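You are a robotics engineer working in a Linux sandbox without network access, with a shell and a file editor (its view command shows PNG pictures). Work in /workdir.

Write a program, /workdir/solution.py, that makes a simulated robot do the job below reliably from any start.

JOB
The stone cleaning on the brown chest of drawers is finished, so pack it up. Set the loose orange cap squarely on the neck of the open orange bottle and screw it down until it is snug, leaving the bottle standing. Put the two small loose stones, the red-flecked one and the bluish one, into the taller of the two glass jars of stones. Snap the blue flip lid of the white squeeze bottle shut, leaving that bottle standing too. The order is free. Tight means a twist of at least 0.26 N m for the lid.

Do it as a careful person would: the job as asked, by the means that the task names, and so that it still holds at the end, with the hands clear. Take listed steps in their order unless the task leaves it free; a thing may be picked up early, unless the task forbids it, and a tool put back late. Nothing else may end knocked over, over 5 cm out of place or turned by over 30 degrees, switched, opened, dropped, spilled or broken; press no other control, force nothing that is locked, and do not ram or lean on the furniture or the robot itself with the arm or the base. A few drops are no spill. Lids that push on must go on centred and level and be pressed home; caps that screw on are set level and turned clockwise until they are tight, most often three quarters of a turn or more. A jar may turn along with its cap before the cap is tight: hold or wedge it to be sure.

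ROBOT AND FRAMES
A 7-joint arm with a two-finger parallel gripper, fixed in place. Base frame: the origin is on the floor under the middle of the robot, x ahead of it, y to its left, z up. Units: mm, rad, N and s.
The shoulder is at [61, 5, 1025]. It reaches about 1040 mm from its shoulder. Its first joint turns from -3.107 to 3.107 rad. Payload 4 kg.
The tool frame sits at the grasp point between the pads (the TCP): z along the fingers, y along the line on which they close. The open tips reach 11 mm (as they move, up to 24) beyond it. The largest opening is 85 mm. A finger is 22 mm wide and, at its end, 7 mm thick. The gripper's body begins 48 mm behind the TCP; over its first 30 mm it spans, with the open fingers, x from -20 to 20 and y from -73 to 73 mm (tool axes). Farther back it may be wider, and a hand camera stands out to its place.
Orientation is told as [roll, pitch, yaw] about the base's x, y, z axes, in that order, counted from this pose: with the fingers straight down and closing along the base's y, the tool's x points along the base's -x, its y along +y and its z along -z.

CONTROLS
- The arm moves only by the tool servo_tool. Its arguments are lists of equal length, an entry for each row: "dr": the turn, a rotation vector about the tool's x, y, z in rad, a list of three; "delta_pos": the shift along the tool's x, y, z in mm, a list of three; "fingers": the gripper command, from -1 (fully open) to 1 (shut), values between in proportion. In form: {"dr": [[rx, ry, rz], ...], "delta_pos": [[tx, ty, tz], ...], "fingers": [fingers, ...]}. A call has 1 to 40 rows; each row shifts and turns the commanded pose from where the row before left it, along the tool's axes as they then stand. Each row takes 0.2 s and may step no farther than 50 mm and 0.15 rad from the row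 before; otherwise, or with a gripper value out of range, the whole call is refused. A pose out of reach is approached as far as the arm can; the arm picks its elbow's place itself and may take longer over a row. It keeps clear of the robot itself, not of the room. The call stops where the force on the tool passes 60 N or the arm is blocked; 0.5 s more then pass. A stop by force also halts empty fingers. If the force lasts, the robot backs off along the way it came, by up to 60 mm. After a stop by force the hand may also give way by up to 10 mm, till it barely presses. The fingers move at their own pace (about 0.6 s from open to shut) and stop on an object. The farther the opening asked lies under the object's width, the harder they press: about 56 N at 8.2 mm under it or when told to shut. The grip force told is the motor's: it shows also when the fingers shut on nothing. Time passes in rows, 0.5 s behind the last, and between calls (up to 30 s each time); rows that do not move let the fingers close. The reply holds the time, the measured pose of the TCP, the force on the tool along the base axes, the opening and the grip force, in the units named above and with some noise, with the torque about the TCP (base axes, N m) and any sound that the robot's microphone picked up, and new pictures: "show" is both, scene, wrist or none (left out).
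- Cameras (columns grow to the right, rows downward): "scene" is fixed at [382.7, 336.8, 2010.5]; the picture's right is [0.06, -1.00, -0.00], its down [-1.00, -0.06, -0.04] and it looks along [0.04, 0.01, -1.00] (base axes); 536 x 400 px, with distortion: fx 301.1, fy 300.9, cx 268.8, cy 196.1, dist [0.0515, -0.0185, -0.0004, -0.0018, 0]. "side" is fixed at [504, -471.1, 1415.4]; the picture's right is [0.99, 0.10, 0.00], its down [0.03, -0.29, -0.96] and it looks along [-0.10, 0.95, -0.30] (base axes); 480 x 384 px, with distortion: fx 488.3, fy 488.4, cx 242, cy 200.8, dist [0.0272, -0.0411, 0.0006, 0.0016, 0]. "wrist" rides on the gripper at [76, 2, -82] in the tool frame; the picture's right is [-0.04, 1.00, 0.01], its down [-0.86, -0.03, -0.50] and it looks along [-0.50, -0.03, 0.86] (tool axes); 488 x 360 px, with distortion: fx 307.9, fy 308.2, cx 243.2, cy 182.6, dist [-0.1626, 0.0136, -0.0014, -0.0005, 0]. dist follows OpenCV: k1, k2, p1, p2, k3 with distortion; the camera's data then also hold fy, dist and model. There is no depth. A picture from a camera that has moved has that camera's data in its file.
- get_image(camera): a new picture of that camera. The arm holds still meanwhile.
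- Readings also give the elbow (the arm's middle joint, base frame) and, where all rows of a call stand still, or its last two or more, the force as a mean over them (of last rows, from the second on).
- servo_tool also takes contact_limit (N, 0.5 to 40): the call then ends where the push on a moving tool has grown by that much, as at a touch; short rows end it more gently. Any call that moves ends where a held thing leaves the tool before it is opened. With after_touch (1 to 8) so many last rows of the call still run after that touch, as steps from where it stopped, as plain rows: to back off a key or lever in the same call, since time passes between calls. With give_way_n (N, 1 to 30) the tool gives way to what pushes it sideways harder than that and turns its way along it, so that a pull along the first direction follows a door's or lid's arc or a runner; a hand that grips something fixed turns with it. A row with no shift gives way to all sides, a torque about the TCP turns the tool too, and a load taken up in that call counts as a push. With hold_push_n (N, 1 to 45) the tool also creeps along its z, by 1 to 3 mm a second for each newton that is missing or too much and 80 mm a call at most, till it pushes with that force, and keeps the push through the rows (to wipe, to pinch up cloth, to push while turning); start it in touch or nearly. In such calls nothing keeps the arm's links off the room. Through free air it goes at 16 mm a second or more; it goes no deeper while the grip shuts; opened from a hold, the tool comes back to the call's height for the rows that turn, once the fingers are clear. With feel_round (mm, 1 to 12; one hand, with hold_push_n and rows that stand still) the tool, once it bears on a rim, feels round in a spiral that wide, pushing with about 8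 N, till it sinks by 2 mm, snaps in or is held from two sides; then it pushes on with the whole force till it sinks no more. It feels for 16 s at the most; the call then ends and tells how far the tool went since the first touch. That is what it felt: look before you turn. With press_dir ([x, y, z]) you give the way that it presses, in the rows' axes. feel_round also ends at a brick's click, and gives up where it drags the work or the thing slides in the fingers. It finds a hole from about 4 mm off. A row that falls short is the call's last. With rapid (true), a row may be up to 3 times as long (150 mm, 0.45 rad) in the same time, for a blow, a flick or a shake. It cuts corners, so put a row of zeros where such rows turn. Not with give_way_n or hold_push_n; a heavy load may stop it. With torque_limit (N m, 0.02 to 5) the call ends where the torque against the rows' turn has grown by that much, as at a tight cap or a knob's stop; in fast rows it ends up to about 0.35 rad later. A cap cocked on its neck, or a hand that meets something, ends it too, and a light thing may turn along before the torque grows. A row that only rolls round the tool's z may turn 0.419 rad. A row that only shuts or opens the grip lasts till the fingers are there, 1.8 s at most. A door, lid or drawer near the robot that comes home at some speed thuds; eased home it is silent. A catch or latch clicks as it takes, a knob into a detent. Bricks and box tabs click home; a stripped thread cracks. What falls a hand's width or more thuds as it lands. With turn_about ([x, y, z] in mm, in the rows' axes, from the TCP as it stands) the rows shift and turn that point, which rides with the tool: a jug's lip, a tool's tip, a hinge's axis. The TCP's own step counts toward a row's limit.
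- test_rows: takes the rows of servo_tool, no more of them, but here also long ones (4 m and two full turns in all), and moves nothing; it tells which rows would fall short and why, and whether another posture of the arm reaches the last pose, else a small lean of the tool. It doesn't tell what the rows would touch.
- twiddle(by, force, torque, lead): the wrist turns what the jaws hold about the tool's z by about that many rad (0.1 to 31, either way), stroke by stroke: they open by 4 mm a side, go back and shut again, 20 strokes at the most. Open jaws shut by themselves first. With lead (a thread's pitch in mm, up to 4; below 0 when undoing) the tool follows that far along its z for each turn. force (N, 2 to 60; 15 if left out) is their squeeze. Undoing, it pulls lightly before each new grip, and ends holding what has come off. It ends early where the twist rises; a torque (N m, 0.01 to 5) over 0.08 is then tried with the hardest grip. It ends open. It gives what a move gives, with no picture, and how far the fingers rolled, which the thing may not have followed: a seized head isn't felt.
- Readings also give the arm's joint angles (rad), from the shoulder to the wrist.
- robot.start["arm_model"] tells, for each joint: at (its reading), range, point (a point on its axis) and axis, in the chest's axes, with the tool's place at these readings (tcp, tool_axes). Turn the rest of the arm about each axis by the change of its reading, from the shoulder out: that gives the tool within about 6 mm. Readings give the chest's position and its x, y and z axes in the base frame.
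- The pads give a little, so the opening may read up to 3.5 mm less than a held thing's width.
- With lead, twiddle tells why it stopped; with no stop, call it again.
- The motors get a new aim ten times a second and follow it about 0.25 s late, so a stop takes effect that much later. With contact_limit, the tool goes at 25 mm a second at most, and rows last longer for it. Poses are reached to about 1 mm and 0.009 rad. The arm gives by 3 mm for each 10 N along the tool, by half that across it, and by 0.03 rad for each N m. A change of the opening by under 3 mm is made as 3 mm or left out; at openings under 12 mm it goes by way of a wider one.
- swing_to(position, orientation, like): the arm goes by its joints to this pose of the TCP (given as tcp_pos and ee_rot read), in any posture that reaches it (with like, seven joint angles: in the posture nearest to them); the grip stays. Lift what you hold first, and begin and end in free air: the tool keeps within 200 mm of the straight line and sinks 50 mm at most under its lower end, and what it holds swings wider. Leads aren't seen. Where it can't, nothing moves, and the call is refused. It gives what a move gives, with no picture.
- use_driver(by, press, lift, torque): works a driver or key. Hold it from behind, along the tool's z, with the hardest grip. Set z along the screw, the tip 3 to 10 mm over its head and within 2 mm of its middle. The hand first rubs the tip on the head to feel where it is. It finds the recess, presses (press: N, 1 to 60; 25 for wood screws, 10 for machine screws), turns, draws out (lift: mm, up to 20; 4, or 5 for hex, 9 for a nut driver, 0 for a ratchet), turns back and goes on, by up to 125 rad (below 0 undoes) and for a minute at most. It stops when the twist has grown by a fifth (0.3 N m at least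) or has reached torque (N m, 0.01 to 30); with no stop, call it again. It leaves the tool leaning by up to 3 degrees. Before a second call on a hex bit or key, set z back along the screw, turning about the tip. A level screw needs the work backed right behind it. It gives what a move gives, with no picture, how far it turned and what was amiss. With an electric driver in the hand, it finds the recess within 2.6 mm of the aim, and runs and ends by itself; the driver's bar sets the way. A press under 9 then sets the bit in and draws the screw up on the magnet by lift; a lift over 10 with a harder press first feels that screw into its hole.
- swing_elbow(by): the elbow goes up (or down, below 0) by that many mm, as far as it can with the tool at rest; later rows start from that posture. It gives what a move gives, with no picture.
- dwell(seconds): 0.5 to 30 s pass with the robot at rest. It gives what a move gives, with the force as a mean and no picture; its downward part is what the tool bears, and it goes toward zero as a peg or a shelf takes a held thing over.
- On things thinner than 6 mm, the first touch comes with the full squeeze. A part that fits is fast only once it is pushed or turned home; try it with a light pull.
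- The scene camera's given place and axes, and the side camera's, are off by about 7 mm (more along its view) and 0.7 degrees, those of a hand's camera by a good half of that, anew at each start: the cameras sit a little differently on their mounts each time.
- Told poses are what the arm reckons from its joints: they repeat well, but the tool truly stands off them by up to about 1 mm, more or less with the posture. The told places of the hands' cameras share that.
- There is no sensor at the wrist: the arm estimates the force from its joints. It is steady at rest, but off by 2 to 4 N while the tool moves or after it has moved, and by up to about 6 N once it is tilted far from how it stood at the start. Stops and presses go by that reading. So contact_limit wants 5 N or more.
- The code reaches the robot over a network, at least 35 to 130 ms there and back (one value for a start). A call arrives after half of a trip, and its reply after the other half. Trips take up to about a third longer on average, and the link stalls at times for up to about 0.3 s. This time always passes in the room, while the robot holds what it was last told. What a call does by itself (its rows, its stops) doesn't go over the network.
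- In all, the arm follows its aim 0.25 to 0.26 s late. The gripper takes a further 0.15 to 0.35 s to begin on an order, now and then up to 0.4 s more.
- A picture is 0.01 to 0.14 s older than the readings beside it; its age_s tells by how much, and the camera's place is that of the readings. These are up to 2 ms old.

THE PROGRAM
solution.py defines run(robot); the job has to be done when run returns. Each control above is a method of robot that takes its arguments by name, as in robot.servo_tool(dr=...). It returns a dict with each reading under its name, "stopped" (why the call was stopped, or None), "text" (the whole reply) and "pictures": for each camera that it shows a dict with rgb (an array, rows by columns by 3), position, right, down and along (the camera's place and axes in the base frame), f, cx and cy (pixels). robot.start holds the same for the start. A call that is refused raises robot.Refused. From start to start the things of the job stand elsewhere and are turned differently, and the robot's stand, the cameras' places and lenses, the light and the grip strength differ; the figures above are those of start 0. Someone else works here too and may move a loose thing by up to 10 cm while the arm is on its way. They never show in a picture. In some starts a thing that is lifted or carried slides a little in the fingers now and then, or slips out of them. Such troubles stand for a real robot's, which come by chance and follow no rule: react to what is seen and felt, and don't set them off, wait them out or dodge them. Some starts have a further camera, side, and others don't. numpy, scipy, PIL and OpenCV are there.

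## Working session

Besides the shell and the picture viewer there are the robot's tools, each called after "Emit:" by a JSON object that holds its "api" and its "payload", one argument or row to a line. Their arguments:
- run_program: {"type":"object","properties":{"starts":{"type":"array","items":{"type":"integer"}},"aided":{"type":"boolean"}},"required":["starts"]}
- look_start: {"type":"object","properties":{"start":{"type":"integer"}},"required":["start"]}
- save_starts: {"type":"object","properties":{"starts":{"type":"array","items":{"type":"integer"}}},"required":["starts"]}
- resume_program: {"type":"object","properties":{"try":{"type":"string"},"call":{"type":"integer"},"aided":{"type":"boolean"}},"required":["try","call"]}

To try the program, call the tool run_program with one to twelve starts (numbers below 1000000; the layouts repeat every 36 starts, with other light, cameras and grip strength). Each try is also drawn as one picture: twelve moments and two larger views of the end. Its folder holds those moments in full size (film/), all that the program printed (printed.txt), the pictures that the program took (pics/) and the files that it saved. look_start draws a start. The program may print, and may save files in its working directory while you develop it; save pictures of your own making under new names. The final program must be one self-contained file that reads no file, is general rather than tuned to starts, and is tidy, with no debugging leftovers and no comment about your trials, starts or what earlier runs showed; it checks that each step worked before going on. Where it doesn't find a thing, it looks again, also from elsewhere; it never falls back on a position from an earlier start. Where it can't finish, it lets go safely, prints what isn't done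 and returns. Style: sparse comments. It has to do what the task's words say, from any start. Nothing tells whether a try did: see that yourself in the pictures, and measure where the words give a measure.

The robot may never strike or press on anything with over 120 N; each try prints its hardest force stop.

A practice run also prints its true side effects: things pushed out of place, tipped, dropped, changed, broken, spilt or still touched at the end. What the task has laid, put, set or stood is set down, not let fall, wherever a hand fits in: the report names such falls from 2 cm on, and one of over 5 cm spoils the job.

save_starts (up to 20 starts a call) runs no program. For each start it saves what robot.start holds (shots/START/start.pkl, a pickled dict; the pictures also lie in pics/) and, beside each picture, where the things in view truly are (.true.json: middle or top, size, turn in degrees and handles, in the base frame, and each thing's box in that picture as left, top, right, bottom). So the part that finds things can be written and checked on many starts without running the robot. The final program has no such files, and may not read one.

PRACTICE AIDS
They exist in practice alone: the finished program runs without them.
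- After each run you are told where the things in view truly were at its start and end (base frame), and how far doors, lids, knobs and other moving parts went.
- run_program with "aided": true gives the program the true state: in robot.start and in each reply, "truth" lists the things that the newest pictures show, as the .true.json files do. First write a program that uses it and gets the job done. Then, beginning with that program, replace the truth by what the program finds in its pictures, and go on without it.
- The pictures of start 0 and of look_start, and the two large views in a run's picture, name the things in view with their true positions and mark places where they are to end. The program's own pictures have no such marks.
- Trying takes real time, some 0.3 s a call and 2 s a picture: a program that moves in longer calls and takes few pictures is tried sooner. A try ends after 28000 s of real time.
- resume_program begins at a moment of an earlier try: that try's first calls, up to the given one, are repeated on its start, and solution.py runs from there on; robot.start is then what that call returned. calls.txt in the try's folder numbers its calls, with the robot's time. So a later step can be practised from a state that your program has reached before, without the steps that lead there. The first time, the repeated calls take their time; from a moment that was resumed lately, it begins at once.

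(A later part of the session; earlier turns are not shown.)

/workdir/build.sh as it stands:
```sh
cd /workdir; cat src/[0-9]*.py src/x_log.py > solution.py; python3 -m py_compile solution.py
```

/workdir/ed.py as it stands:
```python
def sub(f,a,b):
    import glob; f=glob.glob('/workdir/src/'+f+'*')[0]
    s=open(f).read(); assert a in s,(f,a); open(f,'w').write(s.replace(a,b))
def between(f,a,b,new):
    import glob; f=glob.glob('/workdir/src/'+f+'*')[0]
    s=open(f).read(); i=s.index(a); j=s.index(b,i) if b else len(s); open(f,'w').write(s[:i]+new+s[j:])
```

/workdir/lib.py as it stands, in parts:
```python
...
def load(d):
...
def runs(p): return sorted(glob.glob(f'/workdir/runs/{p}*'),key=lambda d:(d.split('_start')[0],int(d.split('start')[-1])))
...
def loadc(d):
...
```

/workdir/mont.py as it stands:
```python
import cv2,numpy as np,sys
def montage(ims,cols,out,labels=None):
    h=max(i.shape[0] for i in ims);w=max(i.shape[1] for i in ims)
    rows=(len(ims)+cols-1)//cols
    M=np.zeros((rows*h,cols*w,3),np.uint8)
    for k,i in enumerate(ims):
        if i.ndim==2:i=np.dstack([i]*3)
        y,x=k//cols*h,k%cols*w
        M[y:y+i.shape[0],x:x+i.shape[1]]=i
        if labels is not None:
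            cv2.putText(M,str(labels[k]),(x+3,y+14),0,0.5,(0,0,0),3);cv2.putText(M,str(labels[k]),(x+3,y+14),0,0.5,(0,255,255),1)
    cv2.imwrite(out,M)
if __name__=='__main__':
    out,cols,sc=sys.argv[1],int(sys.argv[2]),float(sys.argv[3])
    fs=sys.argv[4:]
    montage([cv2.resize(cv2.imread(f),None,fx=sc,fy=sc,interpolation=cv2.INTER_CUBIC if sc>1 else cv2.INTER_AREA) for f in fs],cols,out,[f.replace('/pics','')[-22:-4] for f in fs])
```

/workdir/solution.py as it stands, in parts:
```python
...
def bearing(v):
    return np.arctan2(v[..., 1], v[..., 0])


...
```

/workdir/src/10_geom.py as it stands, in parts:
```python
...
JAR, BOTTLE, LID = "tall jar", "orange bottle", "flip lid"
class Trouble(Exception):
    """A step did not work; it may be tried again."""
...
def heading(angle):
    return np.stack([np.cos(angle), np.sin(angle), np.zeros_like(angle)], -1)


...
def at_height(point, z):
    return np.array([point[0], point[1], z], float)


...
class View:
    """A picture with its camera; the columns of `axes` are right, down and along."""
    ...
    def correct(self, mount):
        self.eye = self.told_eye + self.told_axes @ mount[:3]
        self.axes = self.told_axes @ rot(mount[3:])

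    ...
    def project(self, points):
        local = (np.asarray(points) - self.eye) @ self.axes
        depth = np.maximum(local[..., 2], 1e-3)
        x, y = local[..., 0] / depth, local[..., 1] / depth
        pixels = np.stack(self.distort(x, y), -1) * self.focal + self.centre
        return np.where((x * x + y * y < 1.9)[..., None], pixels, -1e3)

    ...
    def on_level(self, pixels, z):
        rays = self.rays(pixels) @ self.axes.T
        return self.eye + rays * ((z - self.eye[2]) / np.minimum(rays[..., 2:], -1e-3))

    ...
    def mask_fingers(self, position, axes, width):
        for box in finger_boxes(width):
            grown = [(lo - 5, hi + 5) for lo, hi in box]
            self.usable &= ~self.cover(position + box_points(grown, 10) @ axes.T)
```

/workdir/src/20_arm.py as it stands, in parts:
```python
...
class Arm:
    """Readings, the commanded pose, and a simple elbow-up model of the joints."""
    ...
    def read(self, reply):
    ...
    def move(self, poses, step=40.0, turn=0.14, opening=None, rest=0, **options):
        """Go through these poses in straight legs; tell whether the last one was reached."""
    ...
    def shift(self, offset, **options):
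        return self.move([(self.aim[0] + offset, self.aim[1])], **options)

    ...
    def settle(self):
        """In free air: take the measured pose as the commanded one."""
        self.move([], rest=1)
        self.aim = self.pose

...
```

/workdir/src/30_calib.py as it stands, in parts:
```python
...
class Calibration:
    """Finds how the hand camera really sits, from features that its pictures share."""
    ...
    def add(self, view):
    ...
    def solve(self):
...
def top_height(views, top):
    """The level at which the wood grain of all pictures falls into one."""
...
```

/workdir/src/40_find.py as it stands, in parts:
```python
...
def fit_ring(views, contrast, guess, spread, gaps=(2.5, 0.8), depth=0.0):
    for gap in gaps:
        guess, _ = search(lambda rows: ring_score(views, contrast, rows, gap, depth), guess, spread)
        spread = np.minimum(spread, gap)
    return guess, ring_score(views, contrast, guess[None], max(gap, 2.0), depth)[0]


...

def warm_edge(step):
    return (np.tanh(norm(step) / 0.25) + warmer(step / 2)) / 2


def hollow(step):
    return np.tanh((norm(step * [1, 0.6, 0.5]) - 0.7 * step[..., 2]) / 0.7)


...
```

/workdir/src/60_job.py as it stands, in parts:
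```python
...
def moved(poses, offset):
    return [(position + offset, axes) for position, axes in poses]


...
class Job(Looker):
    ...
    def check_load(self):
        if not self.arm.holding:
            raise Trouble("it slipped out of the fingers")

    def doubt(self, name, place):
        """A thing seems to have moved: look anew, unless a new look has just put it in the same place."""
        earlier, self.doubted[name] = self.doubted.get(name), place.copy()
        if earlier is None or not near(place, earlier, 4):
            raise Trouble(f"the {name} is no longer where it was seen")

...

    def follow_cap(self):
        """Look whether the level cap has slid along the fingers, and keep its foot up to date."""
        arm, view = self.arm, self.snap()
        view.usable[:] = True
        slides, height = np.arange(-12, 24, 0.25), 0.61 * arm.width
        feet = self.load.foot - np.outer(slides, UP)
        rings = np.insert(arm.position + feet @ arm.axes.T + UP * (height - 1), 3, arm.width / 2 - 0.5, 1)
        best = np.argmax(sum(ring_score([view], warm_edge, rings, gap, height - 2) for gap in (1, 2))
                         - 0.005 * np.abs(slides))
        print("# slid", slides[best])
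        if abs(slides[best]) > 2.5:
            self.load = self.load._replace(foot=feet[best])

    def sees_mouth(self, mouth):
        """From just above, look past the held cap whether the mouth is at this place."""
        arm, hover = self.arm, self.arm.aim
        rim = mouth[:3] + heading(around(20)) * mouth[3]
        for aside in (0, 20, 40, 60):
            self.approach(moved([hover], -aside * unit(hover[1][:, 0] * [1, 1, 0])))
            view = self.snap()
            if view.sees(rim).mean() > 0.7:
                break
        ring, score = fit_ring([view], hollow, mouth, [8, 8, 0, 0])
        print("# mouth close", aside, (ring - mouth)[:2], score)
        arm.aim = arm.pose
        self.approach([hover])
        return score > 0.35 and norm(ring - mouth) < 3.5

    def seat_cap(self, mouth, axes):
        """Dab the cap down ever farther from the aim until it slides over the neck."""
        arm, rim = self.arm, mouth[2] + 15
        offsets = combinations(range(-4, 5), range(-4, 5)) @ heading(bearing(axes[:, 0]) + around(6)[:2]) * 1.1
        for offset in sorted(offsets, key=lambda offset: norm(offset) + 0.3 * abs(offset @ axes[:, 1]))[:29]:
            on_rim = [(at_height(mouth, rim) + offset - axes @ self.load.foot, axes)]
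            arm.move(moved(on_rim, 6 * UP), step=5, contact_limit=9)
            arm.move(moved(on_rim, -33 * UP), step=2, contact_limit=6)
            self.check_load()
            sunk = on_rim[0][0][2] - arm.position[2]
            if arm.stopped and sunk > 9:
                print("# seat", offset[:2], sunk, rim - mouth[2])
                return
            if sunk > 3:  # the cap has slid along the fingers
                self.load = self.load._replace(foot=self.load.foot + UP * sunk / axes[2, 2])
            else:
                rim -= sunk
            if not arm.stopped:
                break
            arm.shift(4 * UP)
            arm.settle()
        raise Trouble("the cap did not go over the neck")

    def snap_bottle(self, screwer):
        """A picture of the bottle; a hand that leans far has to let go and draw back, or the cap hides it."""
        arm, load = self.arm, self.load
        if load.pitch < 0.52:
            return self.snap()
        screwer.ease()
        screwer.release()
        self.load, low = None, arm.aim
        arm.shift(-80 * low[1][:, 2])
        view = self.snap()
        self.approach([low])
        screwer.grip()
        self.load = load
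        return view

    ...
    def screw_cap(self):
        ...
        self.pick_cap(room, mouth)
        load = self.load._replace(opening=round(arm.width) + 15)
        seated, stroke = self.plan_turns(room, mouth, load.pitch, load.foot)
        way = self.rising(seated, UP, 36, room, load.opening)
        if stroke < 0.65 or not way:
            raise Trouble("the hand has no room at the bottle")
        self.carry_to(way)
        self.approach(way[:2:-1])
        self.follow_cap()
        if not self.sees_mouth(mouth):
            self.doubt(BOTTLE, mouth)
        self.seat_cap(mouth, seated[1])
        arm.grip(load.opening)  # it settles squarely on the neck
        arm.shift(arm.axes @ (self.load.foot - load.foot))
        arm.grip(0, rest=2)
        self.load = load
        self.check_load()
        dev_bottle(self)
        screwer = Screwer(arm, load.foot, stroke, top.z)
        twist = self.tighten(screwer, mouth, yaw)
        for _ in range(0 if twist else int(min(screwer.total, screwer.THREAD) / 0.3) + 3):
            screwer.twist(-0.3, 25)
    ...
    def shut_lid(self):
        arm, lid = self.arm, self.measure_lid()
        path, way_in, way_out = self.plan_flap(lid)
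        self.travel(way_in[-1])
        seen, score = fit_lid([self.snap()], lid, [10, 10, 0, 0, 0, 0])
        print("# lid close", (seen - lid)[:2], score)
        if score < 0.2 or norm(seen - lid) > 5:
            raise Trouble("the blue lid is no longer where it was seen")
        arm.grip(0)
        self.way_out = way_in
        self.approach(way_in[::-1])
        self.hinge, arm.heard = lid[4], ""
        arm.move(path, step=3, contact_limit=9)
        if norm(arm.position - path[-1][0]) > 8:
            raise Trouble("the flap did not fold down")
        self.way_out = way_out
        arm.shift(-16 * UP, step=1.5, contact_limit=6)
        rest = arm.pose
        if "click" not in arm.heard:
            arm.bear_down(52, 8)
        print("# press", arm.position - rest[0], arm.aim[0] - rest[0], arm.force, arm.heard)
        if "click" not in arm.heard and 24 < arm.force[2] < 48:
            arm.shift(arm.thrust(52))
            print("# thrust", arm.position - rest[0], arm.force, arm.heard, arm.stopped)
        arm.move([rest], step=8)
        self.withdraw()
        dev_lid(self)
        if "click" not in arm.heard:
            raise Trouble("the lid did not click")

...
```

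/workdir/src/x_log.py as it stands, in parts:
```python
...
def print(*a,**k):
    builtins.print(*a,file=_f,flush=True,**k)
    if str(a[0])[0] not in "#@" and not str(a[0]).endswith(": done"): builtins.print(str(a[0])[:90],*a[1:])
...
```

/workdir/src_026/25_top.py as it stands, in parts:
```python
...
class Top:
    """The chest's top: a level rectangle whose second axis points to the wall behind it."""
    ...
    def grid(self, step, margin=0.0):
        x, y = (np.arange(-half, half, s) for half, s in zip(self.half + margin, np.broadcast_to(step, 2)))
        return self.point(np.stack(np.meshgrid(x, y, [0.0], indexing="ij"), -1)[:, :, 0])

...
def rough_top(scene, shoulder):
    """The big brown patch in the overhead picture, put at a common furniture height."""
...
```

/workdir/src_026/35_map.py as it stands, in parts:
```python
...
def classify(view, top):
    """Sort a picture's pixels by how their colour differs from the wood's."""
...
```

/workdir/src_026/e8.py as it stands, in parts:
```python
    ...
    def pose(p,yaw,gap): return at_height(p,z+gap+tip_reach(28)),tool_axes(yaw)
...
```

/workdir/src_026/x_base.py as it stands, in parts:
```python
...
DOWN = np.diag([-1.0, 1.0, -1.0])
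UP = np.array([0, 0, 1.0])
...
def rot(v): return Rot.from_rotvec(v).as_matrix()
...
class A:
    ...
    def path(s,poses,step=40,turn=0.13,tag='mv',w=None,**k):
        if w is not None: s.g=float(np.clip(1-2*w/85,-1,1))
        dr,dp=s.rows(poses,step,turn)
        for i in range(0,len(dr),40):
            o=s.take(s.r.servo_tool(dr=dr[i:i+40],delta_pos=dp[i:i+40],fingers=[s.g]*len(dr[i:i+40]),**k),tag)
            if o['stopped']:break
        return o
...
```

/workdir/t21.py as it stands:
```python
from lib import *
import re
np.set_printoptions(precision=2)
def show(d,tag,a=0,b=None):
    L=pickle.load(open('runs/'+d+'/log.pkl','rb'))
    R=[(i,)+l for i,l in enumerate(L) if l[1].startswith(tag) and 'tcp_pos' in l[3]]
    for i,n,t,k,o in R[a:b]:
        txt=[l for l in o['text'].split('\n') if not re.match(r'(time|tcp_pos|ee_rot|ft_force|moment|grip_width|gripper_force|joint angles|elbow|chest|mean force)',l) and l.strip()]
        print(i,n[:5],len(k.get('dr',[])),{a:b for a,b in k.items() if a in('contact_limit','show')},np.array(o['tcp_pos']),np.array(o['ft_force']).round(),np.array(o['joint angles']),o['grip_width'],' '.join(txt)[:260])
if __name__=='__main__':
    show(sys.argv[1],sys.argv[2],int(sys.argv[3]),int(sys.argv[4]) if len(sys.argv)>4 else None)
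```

```bash
cd /workdir && ls runs/031_start122/pics | grep png | tr '\n' ' ' | sed 's/_wrist.png//g'; cat runs/031_start122/printed.txt; cat ed.py; tail -c 600 runs/031_start122/pics/$(ls runs/031_start122/pics | grep json | tail -1)
```

```text
000_scene.png 000_side.png 000 006 009 013 016 020 022 025 027 030 034 037 039 042 044 047 053 055 058 061 064 066 072 083 086 088 220 222 224 228 230 233 235 238 240 242 244 255 257 259 261 263 267 269 272 274 276 278 282 285 287 289 292 294 298 308 311 330 332 334 337 339 341 343 345 347 350 352 354 356 358 360 363 366 370 387 391 407 411 424 432 434 440 447 458 460 464 471 481 483 485 487 490 495 497 499 502 504 507 509 511 513 517 519 522 524 526 528 530 orange cap: the cap did not go over the neck
flip lid: the blue lid is no longer where it was seen
orange cap: done
red-flecked stone: done
bluish stone: done
flip lid: done
def sub(f,a,b):
    import glob; f=glob.glob('/workdir/src/'+f+'*')[0]
    s=open(f).read(); assert a in s,(f,a); open(f,'w').write(s.replace(a,b))
def between(f,a,b,new):
    import glob; f=glob.glob('/workdir/src/'+f+'*')[0]
    s=open(f).read(); i=s.index(a); j=s.index(b,i) if b else len(s); open(f,'w').write(s[:i]+new+s[j:])
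{"position": [896.2, 220.7, 1140.4], "right": [0.0037, -0.8344, -0.5512], "down": [-0.9986, 0.0256, -0.0455], "along": [0.0522, 0.5506, -0.8331], "f": 310.4, "cx": 244.3, "cy": 181.3, "fy": 312.1, "dist": [-0.169, 0.0339, -0.0015, -0.0001, 0], "model": "radial", "age_s": 0.02}
```

```bash
cd /workdir && python3 - <<'E'
import cv2,numpy as np
p='runs/031_start122/pics/%03d_wrist.png'
I=[cv2.imread(p%i) for i in (72,83,86,481,483,485,487,490,530)]
cv2.imwrite('v.png',np.vstack([np.hstack(I[i:i+3]) for i in (0,3,6)]))
E
```

```text
(no output)
```

View /workdir/v.png

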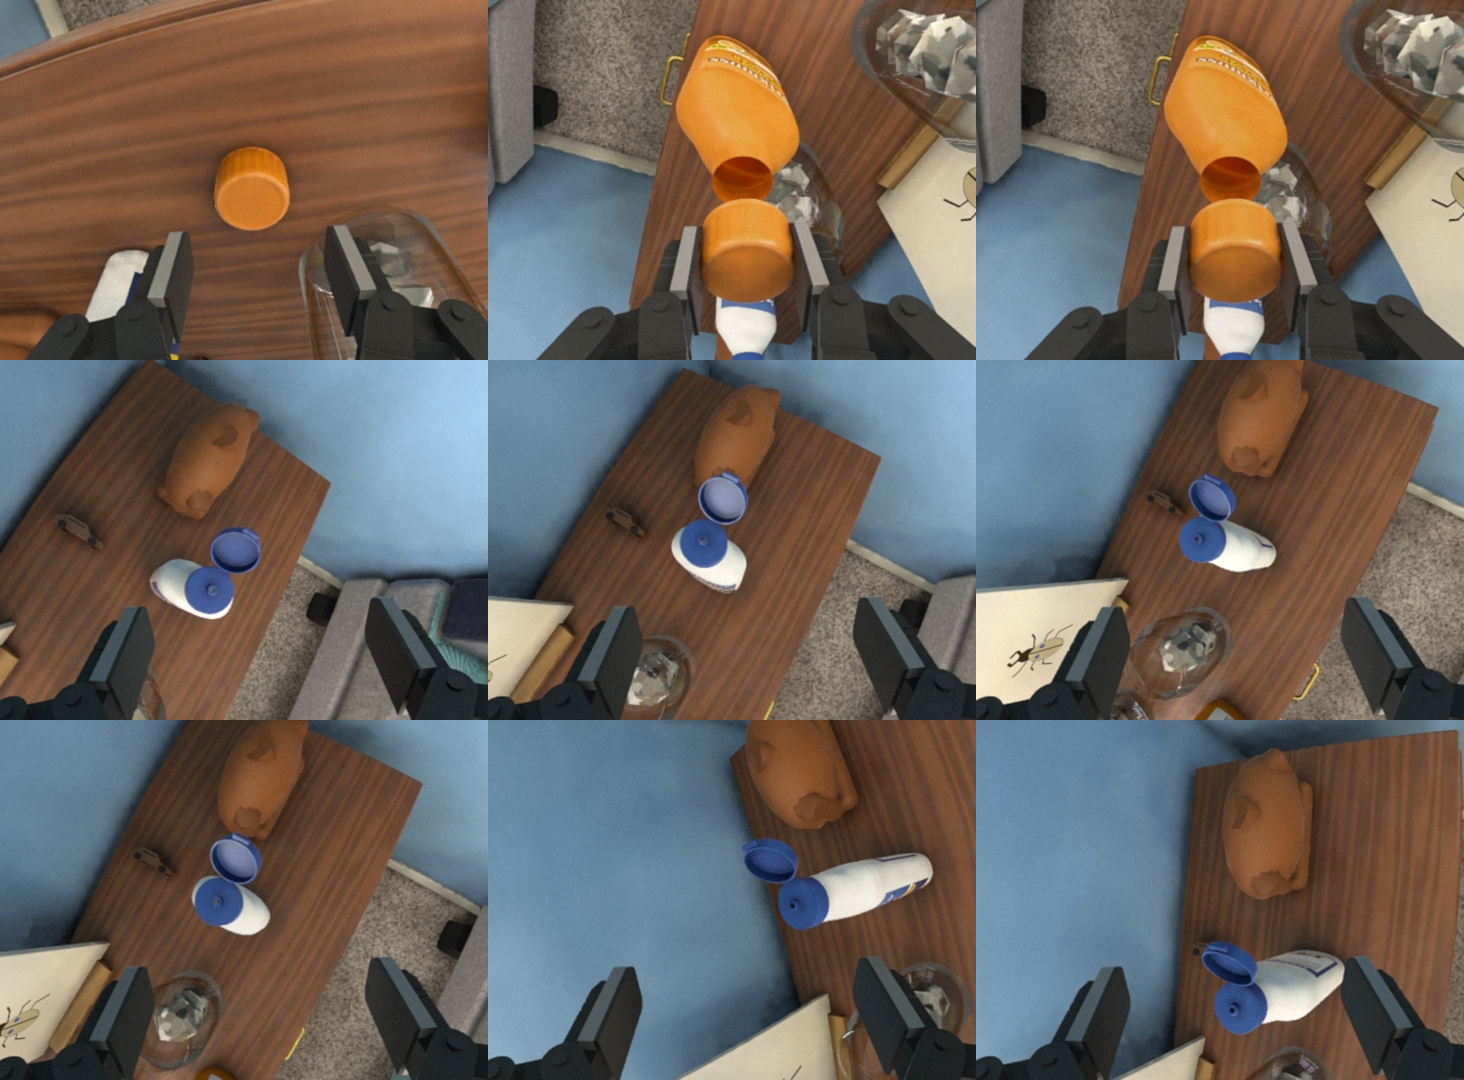

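```bash
cd /workdir && python3 - <<'E'
import cv2,numpy as np,json
p='runs/031_start122/pics/%03d_wrist.'
I=[cv2.resize(cv2.imread(p%i+'png')[120:330,160:360],None,fx=3,fy=3) for i in (83,88,308,311)]
cv2.imwrite('v.png',np.vstack([np.hstack(I[i:i+2]) for i in (0,2)]))
for i in (72,83,88,298,308,311): print(i,open(p%i+'json').read()[:150])
E
sed -n 70,104p runs/031_start122/calls.txt | awk '{printf "%s:%s ",$1,$2}'; echo;  sed -n 296,332p runs/031_start122/calls.txt | awk '{printf "%s:%s ",$1,$2}'
```

```text
72 {"position": [709.8, 176.3, 877.6], "right": [-0.9559, 0.2936, 0.0032], "down": [0.2437, 0.7872, 0.5666], "along": [0.1639, 0.5424, -0.824], "f": 310.
83 {"position": [472.5, 232.5, 1091.2], "right": [-0.2246, 0.9745, -0.0017], "down": [0.8036, 0.1862, 0.5653], "along": [0.5512, 0.1255, -0.8249], "f": 3
88 {"position": [491.4, 237.5, 1091.0], "right": [-0.2246, 0.9745, -0.0018], "down": [0.8035, 0.1863, 0.5653], "along": [0.5512, 0.1255, -0.8249], "f": 3
298 {"position": [729.4, 178.5, 877.5], "right": [-0.9786, 0.206, 0.0002], "down": [0.1701, 0.8071, 0.5654], "along": [0.1163, 0.5534, -0.8248], "f": 310.
308 {"position": [472.9, 232.4, 1091.3], "right": [-0.224, 0.9747, -0.0012], "down": [0.8044, 0.1855, 0.5644], "along": [0.5503, 0.1254, -0.8255], "f": 31
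311 {"position": [472.9, 232.4, 1091.4], "right": [-0.224, 0.9746, -0.0011], "down": [0.8043, 0.1855, 0.5646], "along": [0.5504, 0.1256, -0.8254], "f": 31
70:177.5 71:178.2 72:179.0 73:179.8 74:181.6 75:182.4 76:183.2 77:184.2 78:186.4 79:187.2 80:188.0 81:188.8 82:190.6 83:191.4 84:192.2 85:193.0 86:195.0 87:195.8 88:196.6 89:197.4 90:199.2 91:199.9 92:200.7 93:201.5 94:203.5 95:204.2 96:205.1 97:205.8 98:207.8 99:208.5 100:209.3 101:210.1 102:211.9 103:212.7 104:213.5 
296:552.5 297:553.3 298:554.6 299:555.4 300:556.6 301:557.4 302:558.7 303:559.5 304:560.8 305:561.6 306:562.4 307:563.6 308:564.4 309:565.8 310:566.5 311:567.8 312:568.6 313:569.8 314:570.6 315:571.9 316:572.7 317:574.0 318:574.7 319:575.6 320:576.8 321:577.6 322:578.8 323:579.6 324:580.7 325:583.8 326:585.4 327:586.1 328:587.2 329:588.2 330:589.2 331:590.2 332:591.2 
```

View /workdir/v.png

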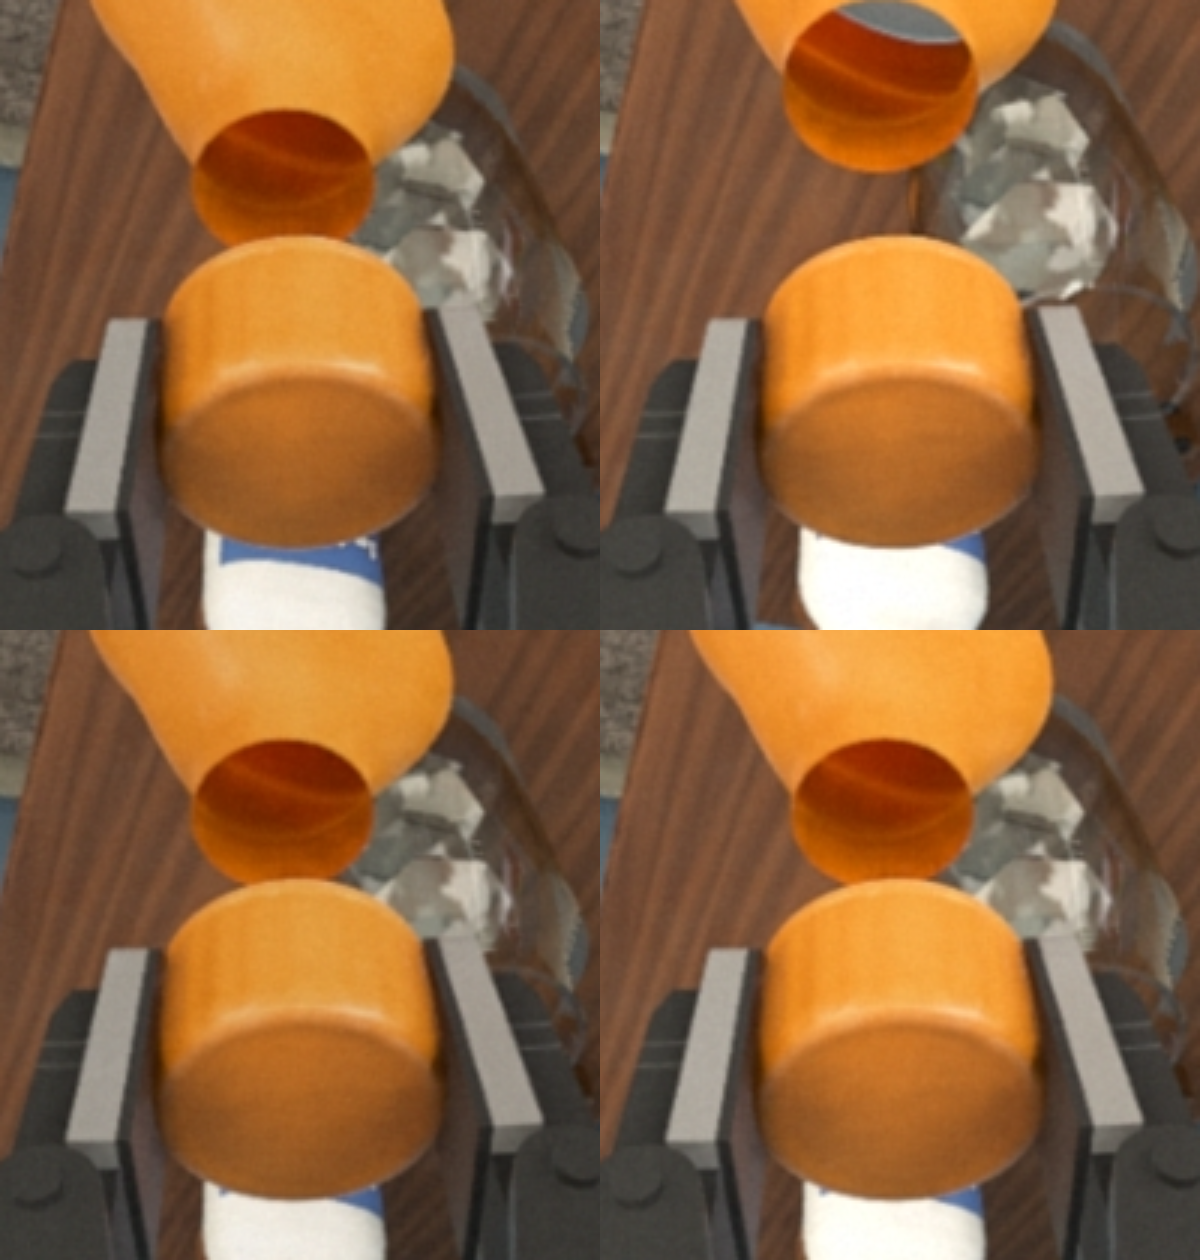

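```bash
cd /workdir && cat >> lib.py <<'E'
def loadpics(d,start):
    "views of a clean run, by call number"
    import json
    class R: pass
    R.start=start; arm=Arm(R); V={}
    for f in sorted(glob.glob(d+'/pics/*_wrist.png'))[1:]:
        p=json.load(open(f[:-3]+'json')); p['rgb']=cv2.imread(f)[...,::-1]; v=View(p)
        ax=v.axes@arm.camera_axes.T; v.pose=v.eye-ax@arm.camera_at,ax; v.mask_fingers(*v.pose,85)
        V[int(f.split('/')[-1].split('_')[0])]=v
    return arm,V
E
cat > t74.py <<'E'
from lib import *
np.set_printoptions(precision=2)
L=pickle.load(open('runs/032_start122/log.pkl','rb'))
_,V0,S,T=load('runs/032_start122'); T=V0[18].T
arm,V=loadpics('runs/031_start122',L[0][3])
K=sorted(V); c=Calibration()
top=rough_top(S[0],arm.shoulder)
for a,b in((0,4),(4,15),(15,19)):
    for k in K[a:b]: c.add(V[k])
    c.solve(); print(c.mount[:3],c.mount[3:]*1000)
    if b<16:
        z=top_height([V[k] for k in K[:b]],top); print('z',z,T['tall jar']['foot_top_z'])
        top=Top(S[0].on_level(S[0].project(top.grid(10.).reshape(-1,3)),z),z,arm.shoulder)
for v in V.values(): v.correct(c.mount); classify(v,top)
b=T['cleaner bottle']; print(b,T['lid'])
mouth,s=fit_ring([V[k] for k in K[15:19]],hollow,[*b['centre'][:2],1.29*z,16],[5,5,12,2]); print(mouth,s)
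width,height=2*mouth[3]+6.5,1.45*mouth[3]
views=[V[64],V[66]]; guess=np.array([*T['lid']['centre'][:2],z+height-1,width/2])
for P,sp in ((views,[9,9,0,2]),([V[72]],[9,9,0,2]),(views+2*[V[72]],[5,5,6,2])):
    r,s=fit_ring(P,more_orange,guess,sp,depth=height-2); print(r-guess,s)
print(V[72].pose[1][:,0])
E
python3 t74.py; grep -n "" /dev/null; python3 -c "
import numpy as np,sys; sys.path.insert(0,'/workdir')
from lib import *
loadc('/workdir/runs/032_start122'); print(np.load('/workdir/cache/032_start122.npy')*[1,1,1,1e3,1e3,1e3])"
```

```text
[ 3.76  1.16 -0.5 ] [-8.13  1.41  7.67]
z 744.25 [742.0, 962.0]
[ 3.68  1.41 -0.43] [-7.79  0.98  9.54]
z 743.0 [742.0, 962.0]
[ 3.74  1.38 -0.51] [-7.83  0.79 10.  ]
{'name': 'cleaner bottle', 'centre': [562.0, 262.0, 858.0], 'size': [93.0, 58.0, 232.0], 'yaw': -111.0, 'tilt': 0, 'foot_top_z': [742.0, 974.0]} {'name': 'lid', 'centre': [730.0, 268.0, 753.0], 'size': [37.0, 37.0, 22.0], 'yaw': -97.0, 'tilt': 0, 'foot_top_z': [742.0, 764.0]}
[561.29 261.92 958.76  15.28] 0.8839829014986847
[-1.19 -0.02  0.   -0.13] 0.8013191223144531
[-0.42 -0.83  0.   -0.52] 0.9212738990783691
[-0.46 -0.14 -0.91 -0.3 ] 0.8553612709045411
[-0.26 -0.95 -0.15]
[ 3.9  1.5 -0.5 -7.5  0.6 10.1]
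```

```bash
cd /workdir && awk '{printf "%.1f ",$2-p; p=$2; if(NR%20==0) printf "|%d\n",NR}' runs/031_start122/calls.txt | sed -n 3,17p; echo; awk '{printf "%.1f ",$2-p; p=$2; if(NR%20==0) printf "|%d\n",NR}' runs/031_start112/calls.txt | sed -n 3,14p; python3 t21.py 032_start122 orange 18 52 | cut -c1-100
```

```text
3.8 0.8 3.1 0.8 2.2 0.8 5.2 0.8 2.8 0.7 2.8 5.9 10.6 0.8 2.7 1.2 1.9 5.2 8.6 3.0 |60
2.4 2.3 0.8 0.8 0.8 1.4 0.8 1.5 1.4 2.1 0.7 0.8 0.8 1.8 0.8 0.8 1.0 2.2 0.8 0.8 |80
0.8 1.8 0.8 0.8 0.8 2.0 0.8 0.8 0.8 1.8 0.7 0.8 0.8 2.0 0.7 0.9 0.7 2.0 0.7 0.8 |100
0.8 1.8 0.8 0.8 0.8 1.9 0.8 0.8 0.8 2.1 0.7 0.8 0.8 1.9 0.8 0.8 0.8 1.9 0.8 0.7 |120
0.9 1.8 0.8 0.8 0.8 1.9 0.8 0.8 0.8 1.7 0.8 0.8 0.9 1.6 0.8 0.8 0.8 2.0 0.8 0.8 |140
0.8 1.9 0.8 0.8 1.0 1.8 0.8 0.8 0.9 1.9 0.8 0.8 0.8 2.0 0.8 0.8 1.0 2.0 0.8 0.8 |160
1.0 1.9 1.0 0.8 1.0 2.0 0.8 0.8 0.8 1.9 0.9 0.8 1.0 2.3 0.8 0.8 0.8 1.7 0.8 0.8 |180
1.0 2.0 0.7 0.8 0.8 1.6 7.2 0.7 1.6 0.8 2.7 0.8 2.3 1.9 0.8 2.1 0.9 4.9 1.9 0.8 |200
1.8 0.8 1.9 0.8 2.5 0.8 2.1 0.8 1.5 0.8 17.3 1.9 12.1 1.7 1.6 5.6 1.9 4.1 0.8 2.7 |220
0.8 2.4 0.8 2.1 0.8 2.3 0.8 5.8 2.8 0.8 1.9 0.8 2.5 1.7 0.7 2.0 0.8 2.6 0.8 1.7 |240
0.8 12.6 4.0 0.8 3.8 2.0 0.8 3.1 0.8 2.1 0.8 5.5 0.8 3.0 0.8 2.6 5.6 10.5 0.7 2.6 |260
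1.4 1.6 5.4 8.6 3.0 2.9 1.6 0.8 0.8 0.8 0.9 1.6 1.6 0.8 0.8 0.8 1.9 0.9 0.8 0.8 |280
3.7 1.2 0.7 2.1 1.0 0.8 0.8 1.2 0.8 1.2 0.8 1.2 0.8 1.3 0.8 1.2 0.8 1.3 0.8 1.2 |300
0.8 1.3 0.8 1.3 0.8 0.8 1.2 0.8 1.4 0.7 1.3 0.8 1.2 0.8 1.3 0.8 1.3 0.7 0.9 1.2 |320
0.8 1.2 0.8 1.1 3.1 1.6 0.7 1.1 1.0 1.0 1.0 1.0 1.0 1.0 0.8 0.8 0.8 0.8 0.8 0.8 |340

2.2 0.8 2.8 1.4 0.7 1.9 0.8 6.7 1.7 0.7 2.9 0.7 3.4 1.5 12.0 0.7 2.4 1.2 1.8 4.7 |60
6.4 1.8 2.5 0.8 0.7 0.8 1.5 0.8 1.3 1.5 2.3 1.6 1.4 0.8 0.7 0.7 2.1 0.8 0.7 0.7 |80
2.0 0.7 0.7 1.5 2.0 0.8 0.7 0.8 1.8 0.8 0.7 0.7 2.0 0.7 0.8 0.7 2.0 0.8 0.7 0.8 |100
1.9 0.8 0.7 0.8 1.8 0.7 0.8 0.7 2.1 0.7 0.7 0.8 2.0 0.7 0.8 0.7 2.2 0.7 0.8 0.7 |120
1.9 0.7 0.8 0.7 2.0 0.7 0.8 0.7 2.2 0.7 0.8 0.8 2.0 0.8 0.7 1.0 2.1 0.7 0.7 0.8 |140
2.0 0.7 0.7 1.0 2.1 0.8 0.7 0.7 2.1 0.7 0.7 1.0 2.2 0.7 0.7 0.8 1.8 0.8 0.7 0.9 |160
2.2 0.7 0.7 1.0 4.0 1.1 0.7 1.9 0.9 0.8 0.7 1.2 1.6 2.7 1.3 0.7 4.0 2.0 1.0 0.7 |180
1.2 0.7 1.9 1.3 0.8 3.9 1.8 1.0 0.7 0.8 0.7 1.2 0.9 1.9 1.2 0.7 3.8 2.0 0.8 1.1 |200
0.8 2.3 1.8 1.0 0.7 0.8 0.7 1.2 1.6 2.7 1.2 0.7 3.9 1.9 0.9 0.8 0.7 1.2 0.9 1.9 |220
1.3 0.8 3.7 2.1 1.0 1.0 0.7 1.2 0.9 1.9 1.3 0.8 3.7 1.9 1.5 1.9 0.7 2.4 2.0 0.9 |240
0.8 0.7 0.8 1.1 1.7 2.7 1.3 0.7 3.8 2.0 1.0 0.7 1.2 1.5 2.7 1.3 0.7 3.8 1.8 1.0 |260
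0.7 1.2 1.4 2.7 1.3 0.7 3.8 1.9 0.7 1.2 0.7 2.4 2.0 0.9 0.8 1.1 1.6 2.7 1.3 0.7 |280
56 servo 7 {'contact_limit': 7} [729.5 267.3 772.8] [ 0. -0.  0.] [ 0.35  1.21  0.09  0.67 -0.23  1.
57 servo 1 {} [729.4 267.3 772.7] [ 0. -0.  0.] [ 0.35  1.21  0.09  0.67 -0.23  1.19 -2.08] 42.1 joi
58 servo 2 {} [729.5 267.3 772.8] [ 0. -0.  0.] [ 0.35  1.21  0.09  0.67 -0.23  1.19 -2.08] 36.9 joi
59 servo 23 {} [ 723.4  260.7 1048.6] [-1. -0. -1.] [ 0.29  0.98  0.07  0.32 -0.27  1.65 -2.17] 36.9
60 servo 40 {} [ 604.4  269.3 1049.5] [-0.  2.  1.] [ 0.2   0.68 -0.56  0.98  0.35  1.4   1.49] 36.9
61 servo 12 {} [ 559.9  260.7 1043.1] [-1.  1.  0.] [ 0.07  0.65 -0.85  1.17  0.55  1.39  2.56] 36.9
62 swing 0 {} [ 559.9  261.7 1043.5] [-1. -0. -2.] [ 0.49  0.52 -0.02  1.19  0.04  1.29  2.89] 36.9 
63 servo 2 {'contact_limit': 9} [ 559.6  261.7 1023.5] [-0. -2. -0.] [ 0.49  0.53 -0.02  1.24  0.05 
64 servo 1 {'show': 'wrist'} [ 559.8  261.6 1023.9] [-1. -1. -1.] [ 0.49  0.53 -0.02  1.24  0.05  1.
65 servo 1 {'contact_limit': 9} [ 559.7  261.6 1023.8] [-1. -1. -1.] [ 0.49  0.53 -0.02  1.24  0.05 
66 servo 1 {'show': 'wrist'} [ 559.7  261.6 1023.8] [-1. -1. -1.] [ 0.49  0.53 -0.02  1.24  0.05  1.
67 servo 1 {'contact_limit': 9} [ 579.7  266.6 1023. ] [-0.  1.  0.] [ 0.48  0.58 -0.02  1.15  0.05 
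68 servo 1 {'show': 'wrist'} [ 579.5  266.5 1023.2] [-0.  1.  0.] [ 0.48  0.57 -0.02  1.15  0.05  1.
69 servo 2 {'contact_limit': 9} [ 559.7  261.8 1023.7] [ 0. -0.  0.] [ 0.48  0.53 -0.03  1.24  0.05 
70 servo 3 {'contact_limit': 9} [ 559.9  262.  1010.9] [ 1. -0.  0.] [ 0.48  0.53 -0.03  1.26  0.06 
71 servo 20 {'contact_limit': 6} [ 560.3  261.9 1004.7] [-2.  1.  0.] [ 0.48  0.54 -0.04  1.28  0.06
72 servo 1 {} [ 560.3  261.8 1009.3] [ 0.  0. -0.] [ 0.48  0.53 -0.04  1.27  0.06  1.19  2.88] 36.4 
73 servo 1 {} [ 560.3  261.8 1009. ] [ 0.  0. -0.] [ 0.48  0.53 -0.04  1.27  0.06  1.19  2.88] 36.4 
74 servo 1 {'contact_limit': 9} [ 560.3  261.8 1009.9] [ 0. -0. -0.] [ 0.48  0.53 -0.04  1.27  0.06 
75 servo 20 {'contact_limit': 6} [ 560.5  262.3 1004.6] [-1. -2.  0.] [ 0.47  0.54 -0.04  1.28  0.06
76 servo 1 {} [ 560.6  262.  1009.1] [-1.  0. -1.] [ 0.47  0.53 -0.04  1.27  0.06  1.2   2.88] 36.4 
77 servo 1 {} [ 560.5  262.  1008.8] [-1. -0. -1.] [ 0.47  0.54 -0.04  1.27  0.06  1.19  2.88] 36.4 
78 servo 1 {'contact_limit': 9} [ 559.   261.2 1010. ] [-0.  0. -0.] [ 0.47  0.53 -0.05  1.27  0.06 
79 servo 20 {'contact_limit': 6} [ 559.3  261.5 1004.7] [-1.  0.  0.] [ 0.47  0.53 -0.05  1.29  0.07
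80 servo 1 {} [ 559.4  261.4 1008.5] [-0.  1. -1.] [ 0.47  0.53 -0.05  1.27  0.07  1.2   2.88] 36.4 
81 servo 1 {} [ 559.3  261.4 1008.3] [ 0.  0. -1.] [ 0.47  0.53 -0.05  1.27  0.07  1.2   2.88] 36.4 
82 servo 1 {'contact_limit': 9} [ 560.   262.  1010.8] [ 0. -0. -1.] [ 0.47  0.53 -0.05  1.27  0.07 
83 servo 20 {'contact_limit': 6} [560.2 262.  988.3] [-1.  1. -1.] [ 0.47  0.54 -0.05  1.32  0.07  1
84 servo 1 {} [560.4 262.  988.3] [ 0.  1. -1.] [ 0.47  0.54 -0.05  1.32  0.07  1.12  2.86] 52.5 joi
85 servo 1 {} [560.3 262.  988.3] [ 0.  1. -1.] [ 0.47  0.54 -0.05  1.32  0.07  1.12  2.86] 52.0 joi
86 servo 2 {} [560.3 262.1 988.4] [-0.  1. -1.] [ 0.47  0.54 -0.05  1.32  0.07  1.12  2.86] 36.4 joi
88 servo 2 {} [560.3 262.1 988.4] [-1.  0.  5.] [ 0.47  0.54 -0.06  1.33  0.08  1.12  2.86] 36.9 joi
89 servo 1 {} [560.4 262.2 988.4] [-2. -0.  9.] [ 0.47  0.54 -0.06  1.33  0.08  1.12  2.86] 36.9 joi
90 servo 3 {} [560.4 262.2 988.2] [-3. -1. 10.] [0.54 0.55 0.02 1.31 0.08 1.15 2.56] 36.9 joints all
```

```bash
cd /workdir && grep -n "feel_round" src/e*.py src/x_base.py | cut -c1-200; grep -l feel_round runs/*/solution.py | head; cat > t75.py <<'E'
from lib import *
for d in runs('02')+runs('03'):
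    if not os.path.exists(d+'/log.pkl') or d.split('/')[-1]<'023': continue
    L=pickle.load(open(d+'/log.pkl','rb'))
    Z=[];S=[]
    for i,(n,t,k,o) in enumerate(L):
        if t=='orange cap' and k.get('contact_limit')==6 and o['grip_width']>30: Z.append(np.r_[o['tcp_pos'],L[i-1][3]['tcp_pos']]); ax=Rotation.from_euler("xyz", o["ee_rot"]).as_matrix() @ DOWN
        elif Z and o.get('grip_width',0)>48: S.append(np.array(Z)); Z=[]
    for Z in S[:1]:
        R=rot(UP*bearing(ax[:,0]))
        if 1<len(Z)<20: print(d[14:],' '.join('(%.1f,%.1f)'%tuple(((z[:3]-Z[-1,:3])@R)[:2]) for z in Z[:-1]),'hover of last (%.1f,%.1f)'%tuple(((Z[-1,3:]-Z[-1,:3])@R)[:2]))
E
python3 t75.py
```

```text
023_start5 (-0.9,0.1) (-1.9,0.7) hover of last (0.8,0.2)
023_start9 (-0.6,0.3) (-1.6,0.1) hover of last (1.0,-0.3)
023_start40 (0.2,-0.7) hover of last (0.4,-0.3)
024_start7207 (-2.2,0.4) (-2.5,0.1) (-0.8,0.5) (-3.2,-1.1) (-1.9,-0.9) (-2.6,0.9) (-2.0,1.3) hover of last (-0.2,-0.9)
024_start50408 (1.5,0.9) (1.8,0.4) (2.6,0.8) (1.7,0.3) (2.5,-0.8) (1.4,1.6) (3.1,1.8) (3.1,0.0) (1.1,2.0) hover of last (0.1,-0.2)
024_start900017 (-1.7,0.1) (-2.9,0.4) hover of last (-0.3,0.0)
026_start44 (1.6,0.6) (0.9,0.1) (2.6,0.3) (1.7,-0.6) (2.3,-1.1) (1.3,0.8) (2.9,1.8) (2.9,-1.3) (-0.1,1.1) (0.1,-0.3) (3.6,0.7) hover of last (-0.3,0.3)
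026_start49 (-0.9,-0.9) (-1.8,-1.0) hover of last (-0.4,-0.2)
026_start55 (1.3,0.6) hover of last (0.6,-0.2)
027_start41 (-0.7,1.4) (-2.0,0.1) hover of last (-0.2,0.8)
030_start18 (2.0,0.3) hover of last (-0.6,-0.1)
030_start40 (-0.1,-0.4) hover of last (-0.8,0.2)
030_start50 (-2.1,-0.7) (-2.2,-0.6) hover of last (-0.7,-0.8)
032_start122 (-0.1,0.1) (-0.4,-0.2) (1.0,0.3) hover of last (0.2,-0.1)
```

```bash
cd /workdir && python3 - <<'E'
from ed import *
between('60','    def follow_cap(self):','    def sees_mouth(','')
between('60','    def seat_cap(self, mouth, axes):','    def snap_bottle(','''    def seat_cap(self, mouth, axes):
        """Dab the cap down ever farther from the aim until it goes over the neck; tell how it has slid in the hand."""
        arm, on_rim = self.arm, [(mouth[:3] + 15 * UP - axes @ self.load.foot, axes)]

        def dab(offset):
            arm.move(moved(on_rim, at_height(offset, 7)), step=5, contact_limit=9)
            arm.move(moved(on_rim, at_height(offset, -40)), step=2, contact_limit=6)
            self.check_load()
            if not arm.stopped:
                raise Trouble("the cap missed the neck")
            return on_rim[0][0][2] - arm.position[2]

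        rim = dab(6 * axes[:, 1])  # off the middle it lands on the rim, lower if it has slid along the fingers
        print("# first", rim)
        for i in range(50):
            slid = axes[:, 2] / axes[2, 2] * rim * (rim > 2)
            arm.shift((4 + max(rim, 0)) * UP)
            arm.settle()
            depth = dab(rot(UP * bearing(axes[:, 0])) @ (heading(2.4 * i) * np.sqrt(i) * [0.58, 0.44, 0]) - slid)
            if depth > rim + 11:
                print("# seat", i, rim, depth)
                return slid
            rim = depth
        raise Trouble("the cap did not go over the neck")

''')
sub('60','        self.follow_cap()\n','')
sub('60','        self.seat_cap(mouth, seated[1])\n','        slid = self.seat_cap(mouth, seated[1])\n')
sub('60','arm.shift(arm.axes @ (self.load.foot - load.foot))','arm.shift(slid)')
sub('60','''            raise Trouble("the blue lid is no longer where it was seen")''','''            self.doubt(LID, lid)''')
between('40','def warm_edge(step):','def hollow(','')
E
grep -n "warm_edge" src/[0-9]*.py; sh caponly.sh; cat caponly.sh
```

```text
cd /workdir; sh build.sh; sed -i 's/for name in 2 \* list(steps):/for name in [CAP]:/' solution.py
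```

```bash
cd /workdir && python3 - <<'E'
from ed import *
sub('60','return on_rim[0][0][2] - arm.position[2]','return max(on_rim[0][0][2] - arm.position[2], 0)')
sub('60','arm.shift((4 + max(rim, 0)) * UP)','arm.shift((4 + rim) * UP)')
E
sh caponly.sh
```

```text
(no output)
```

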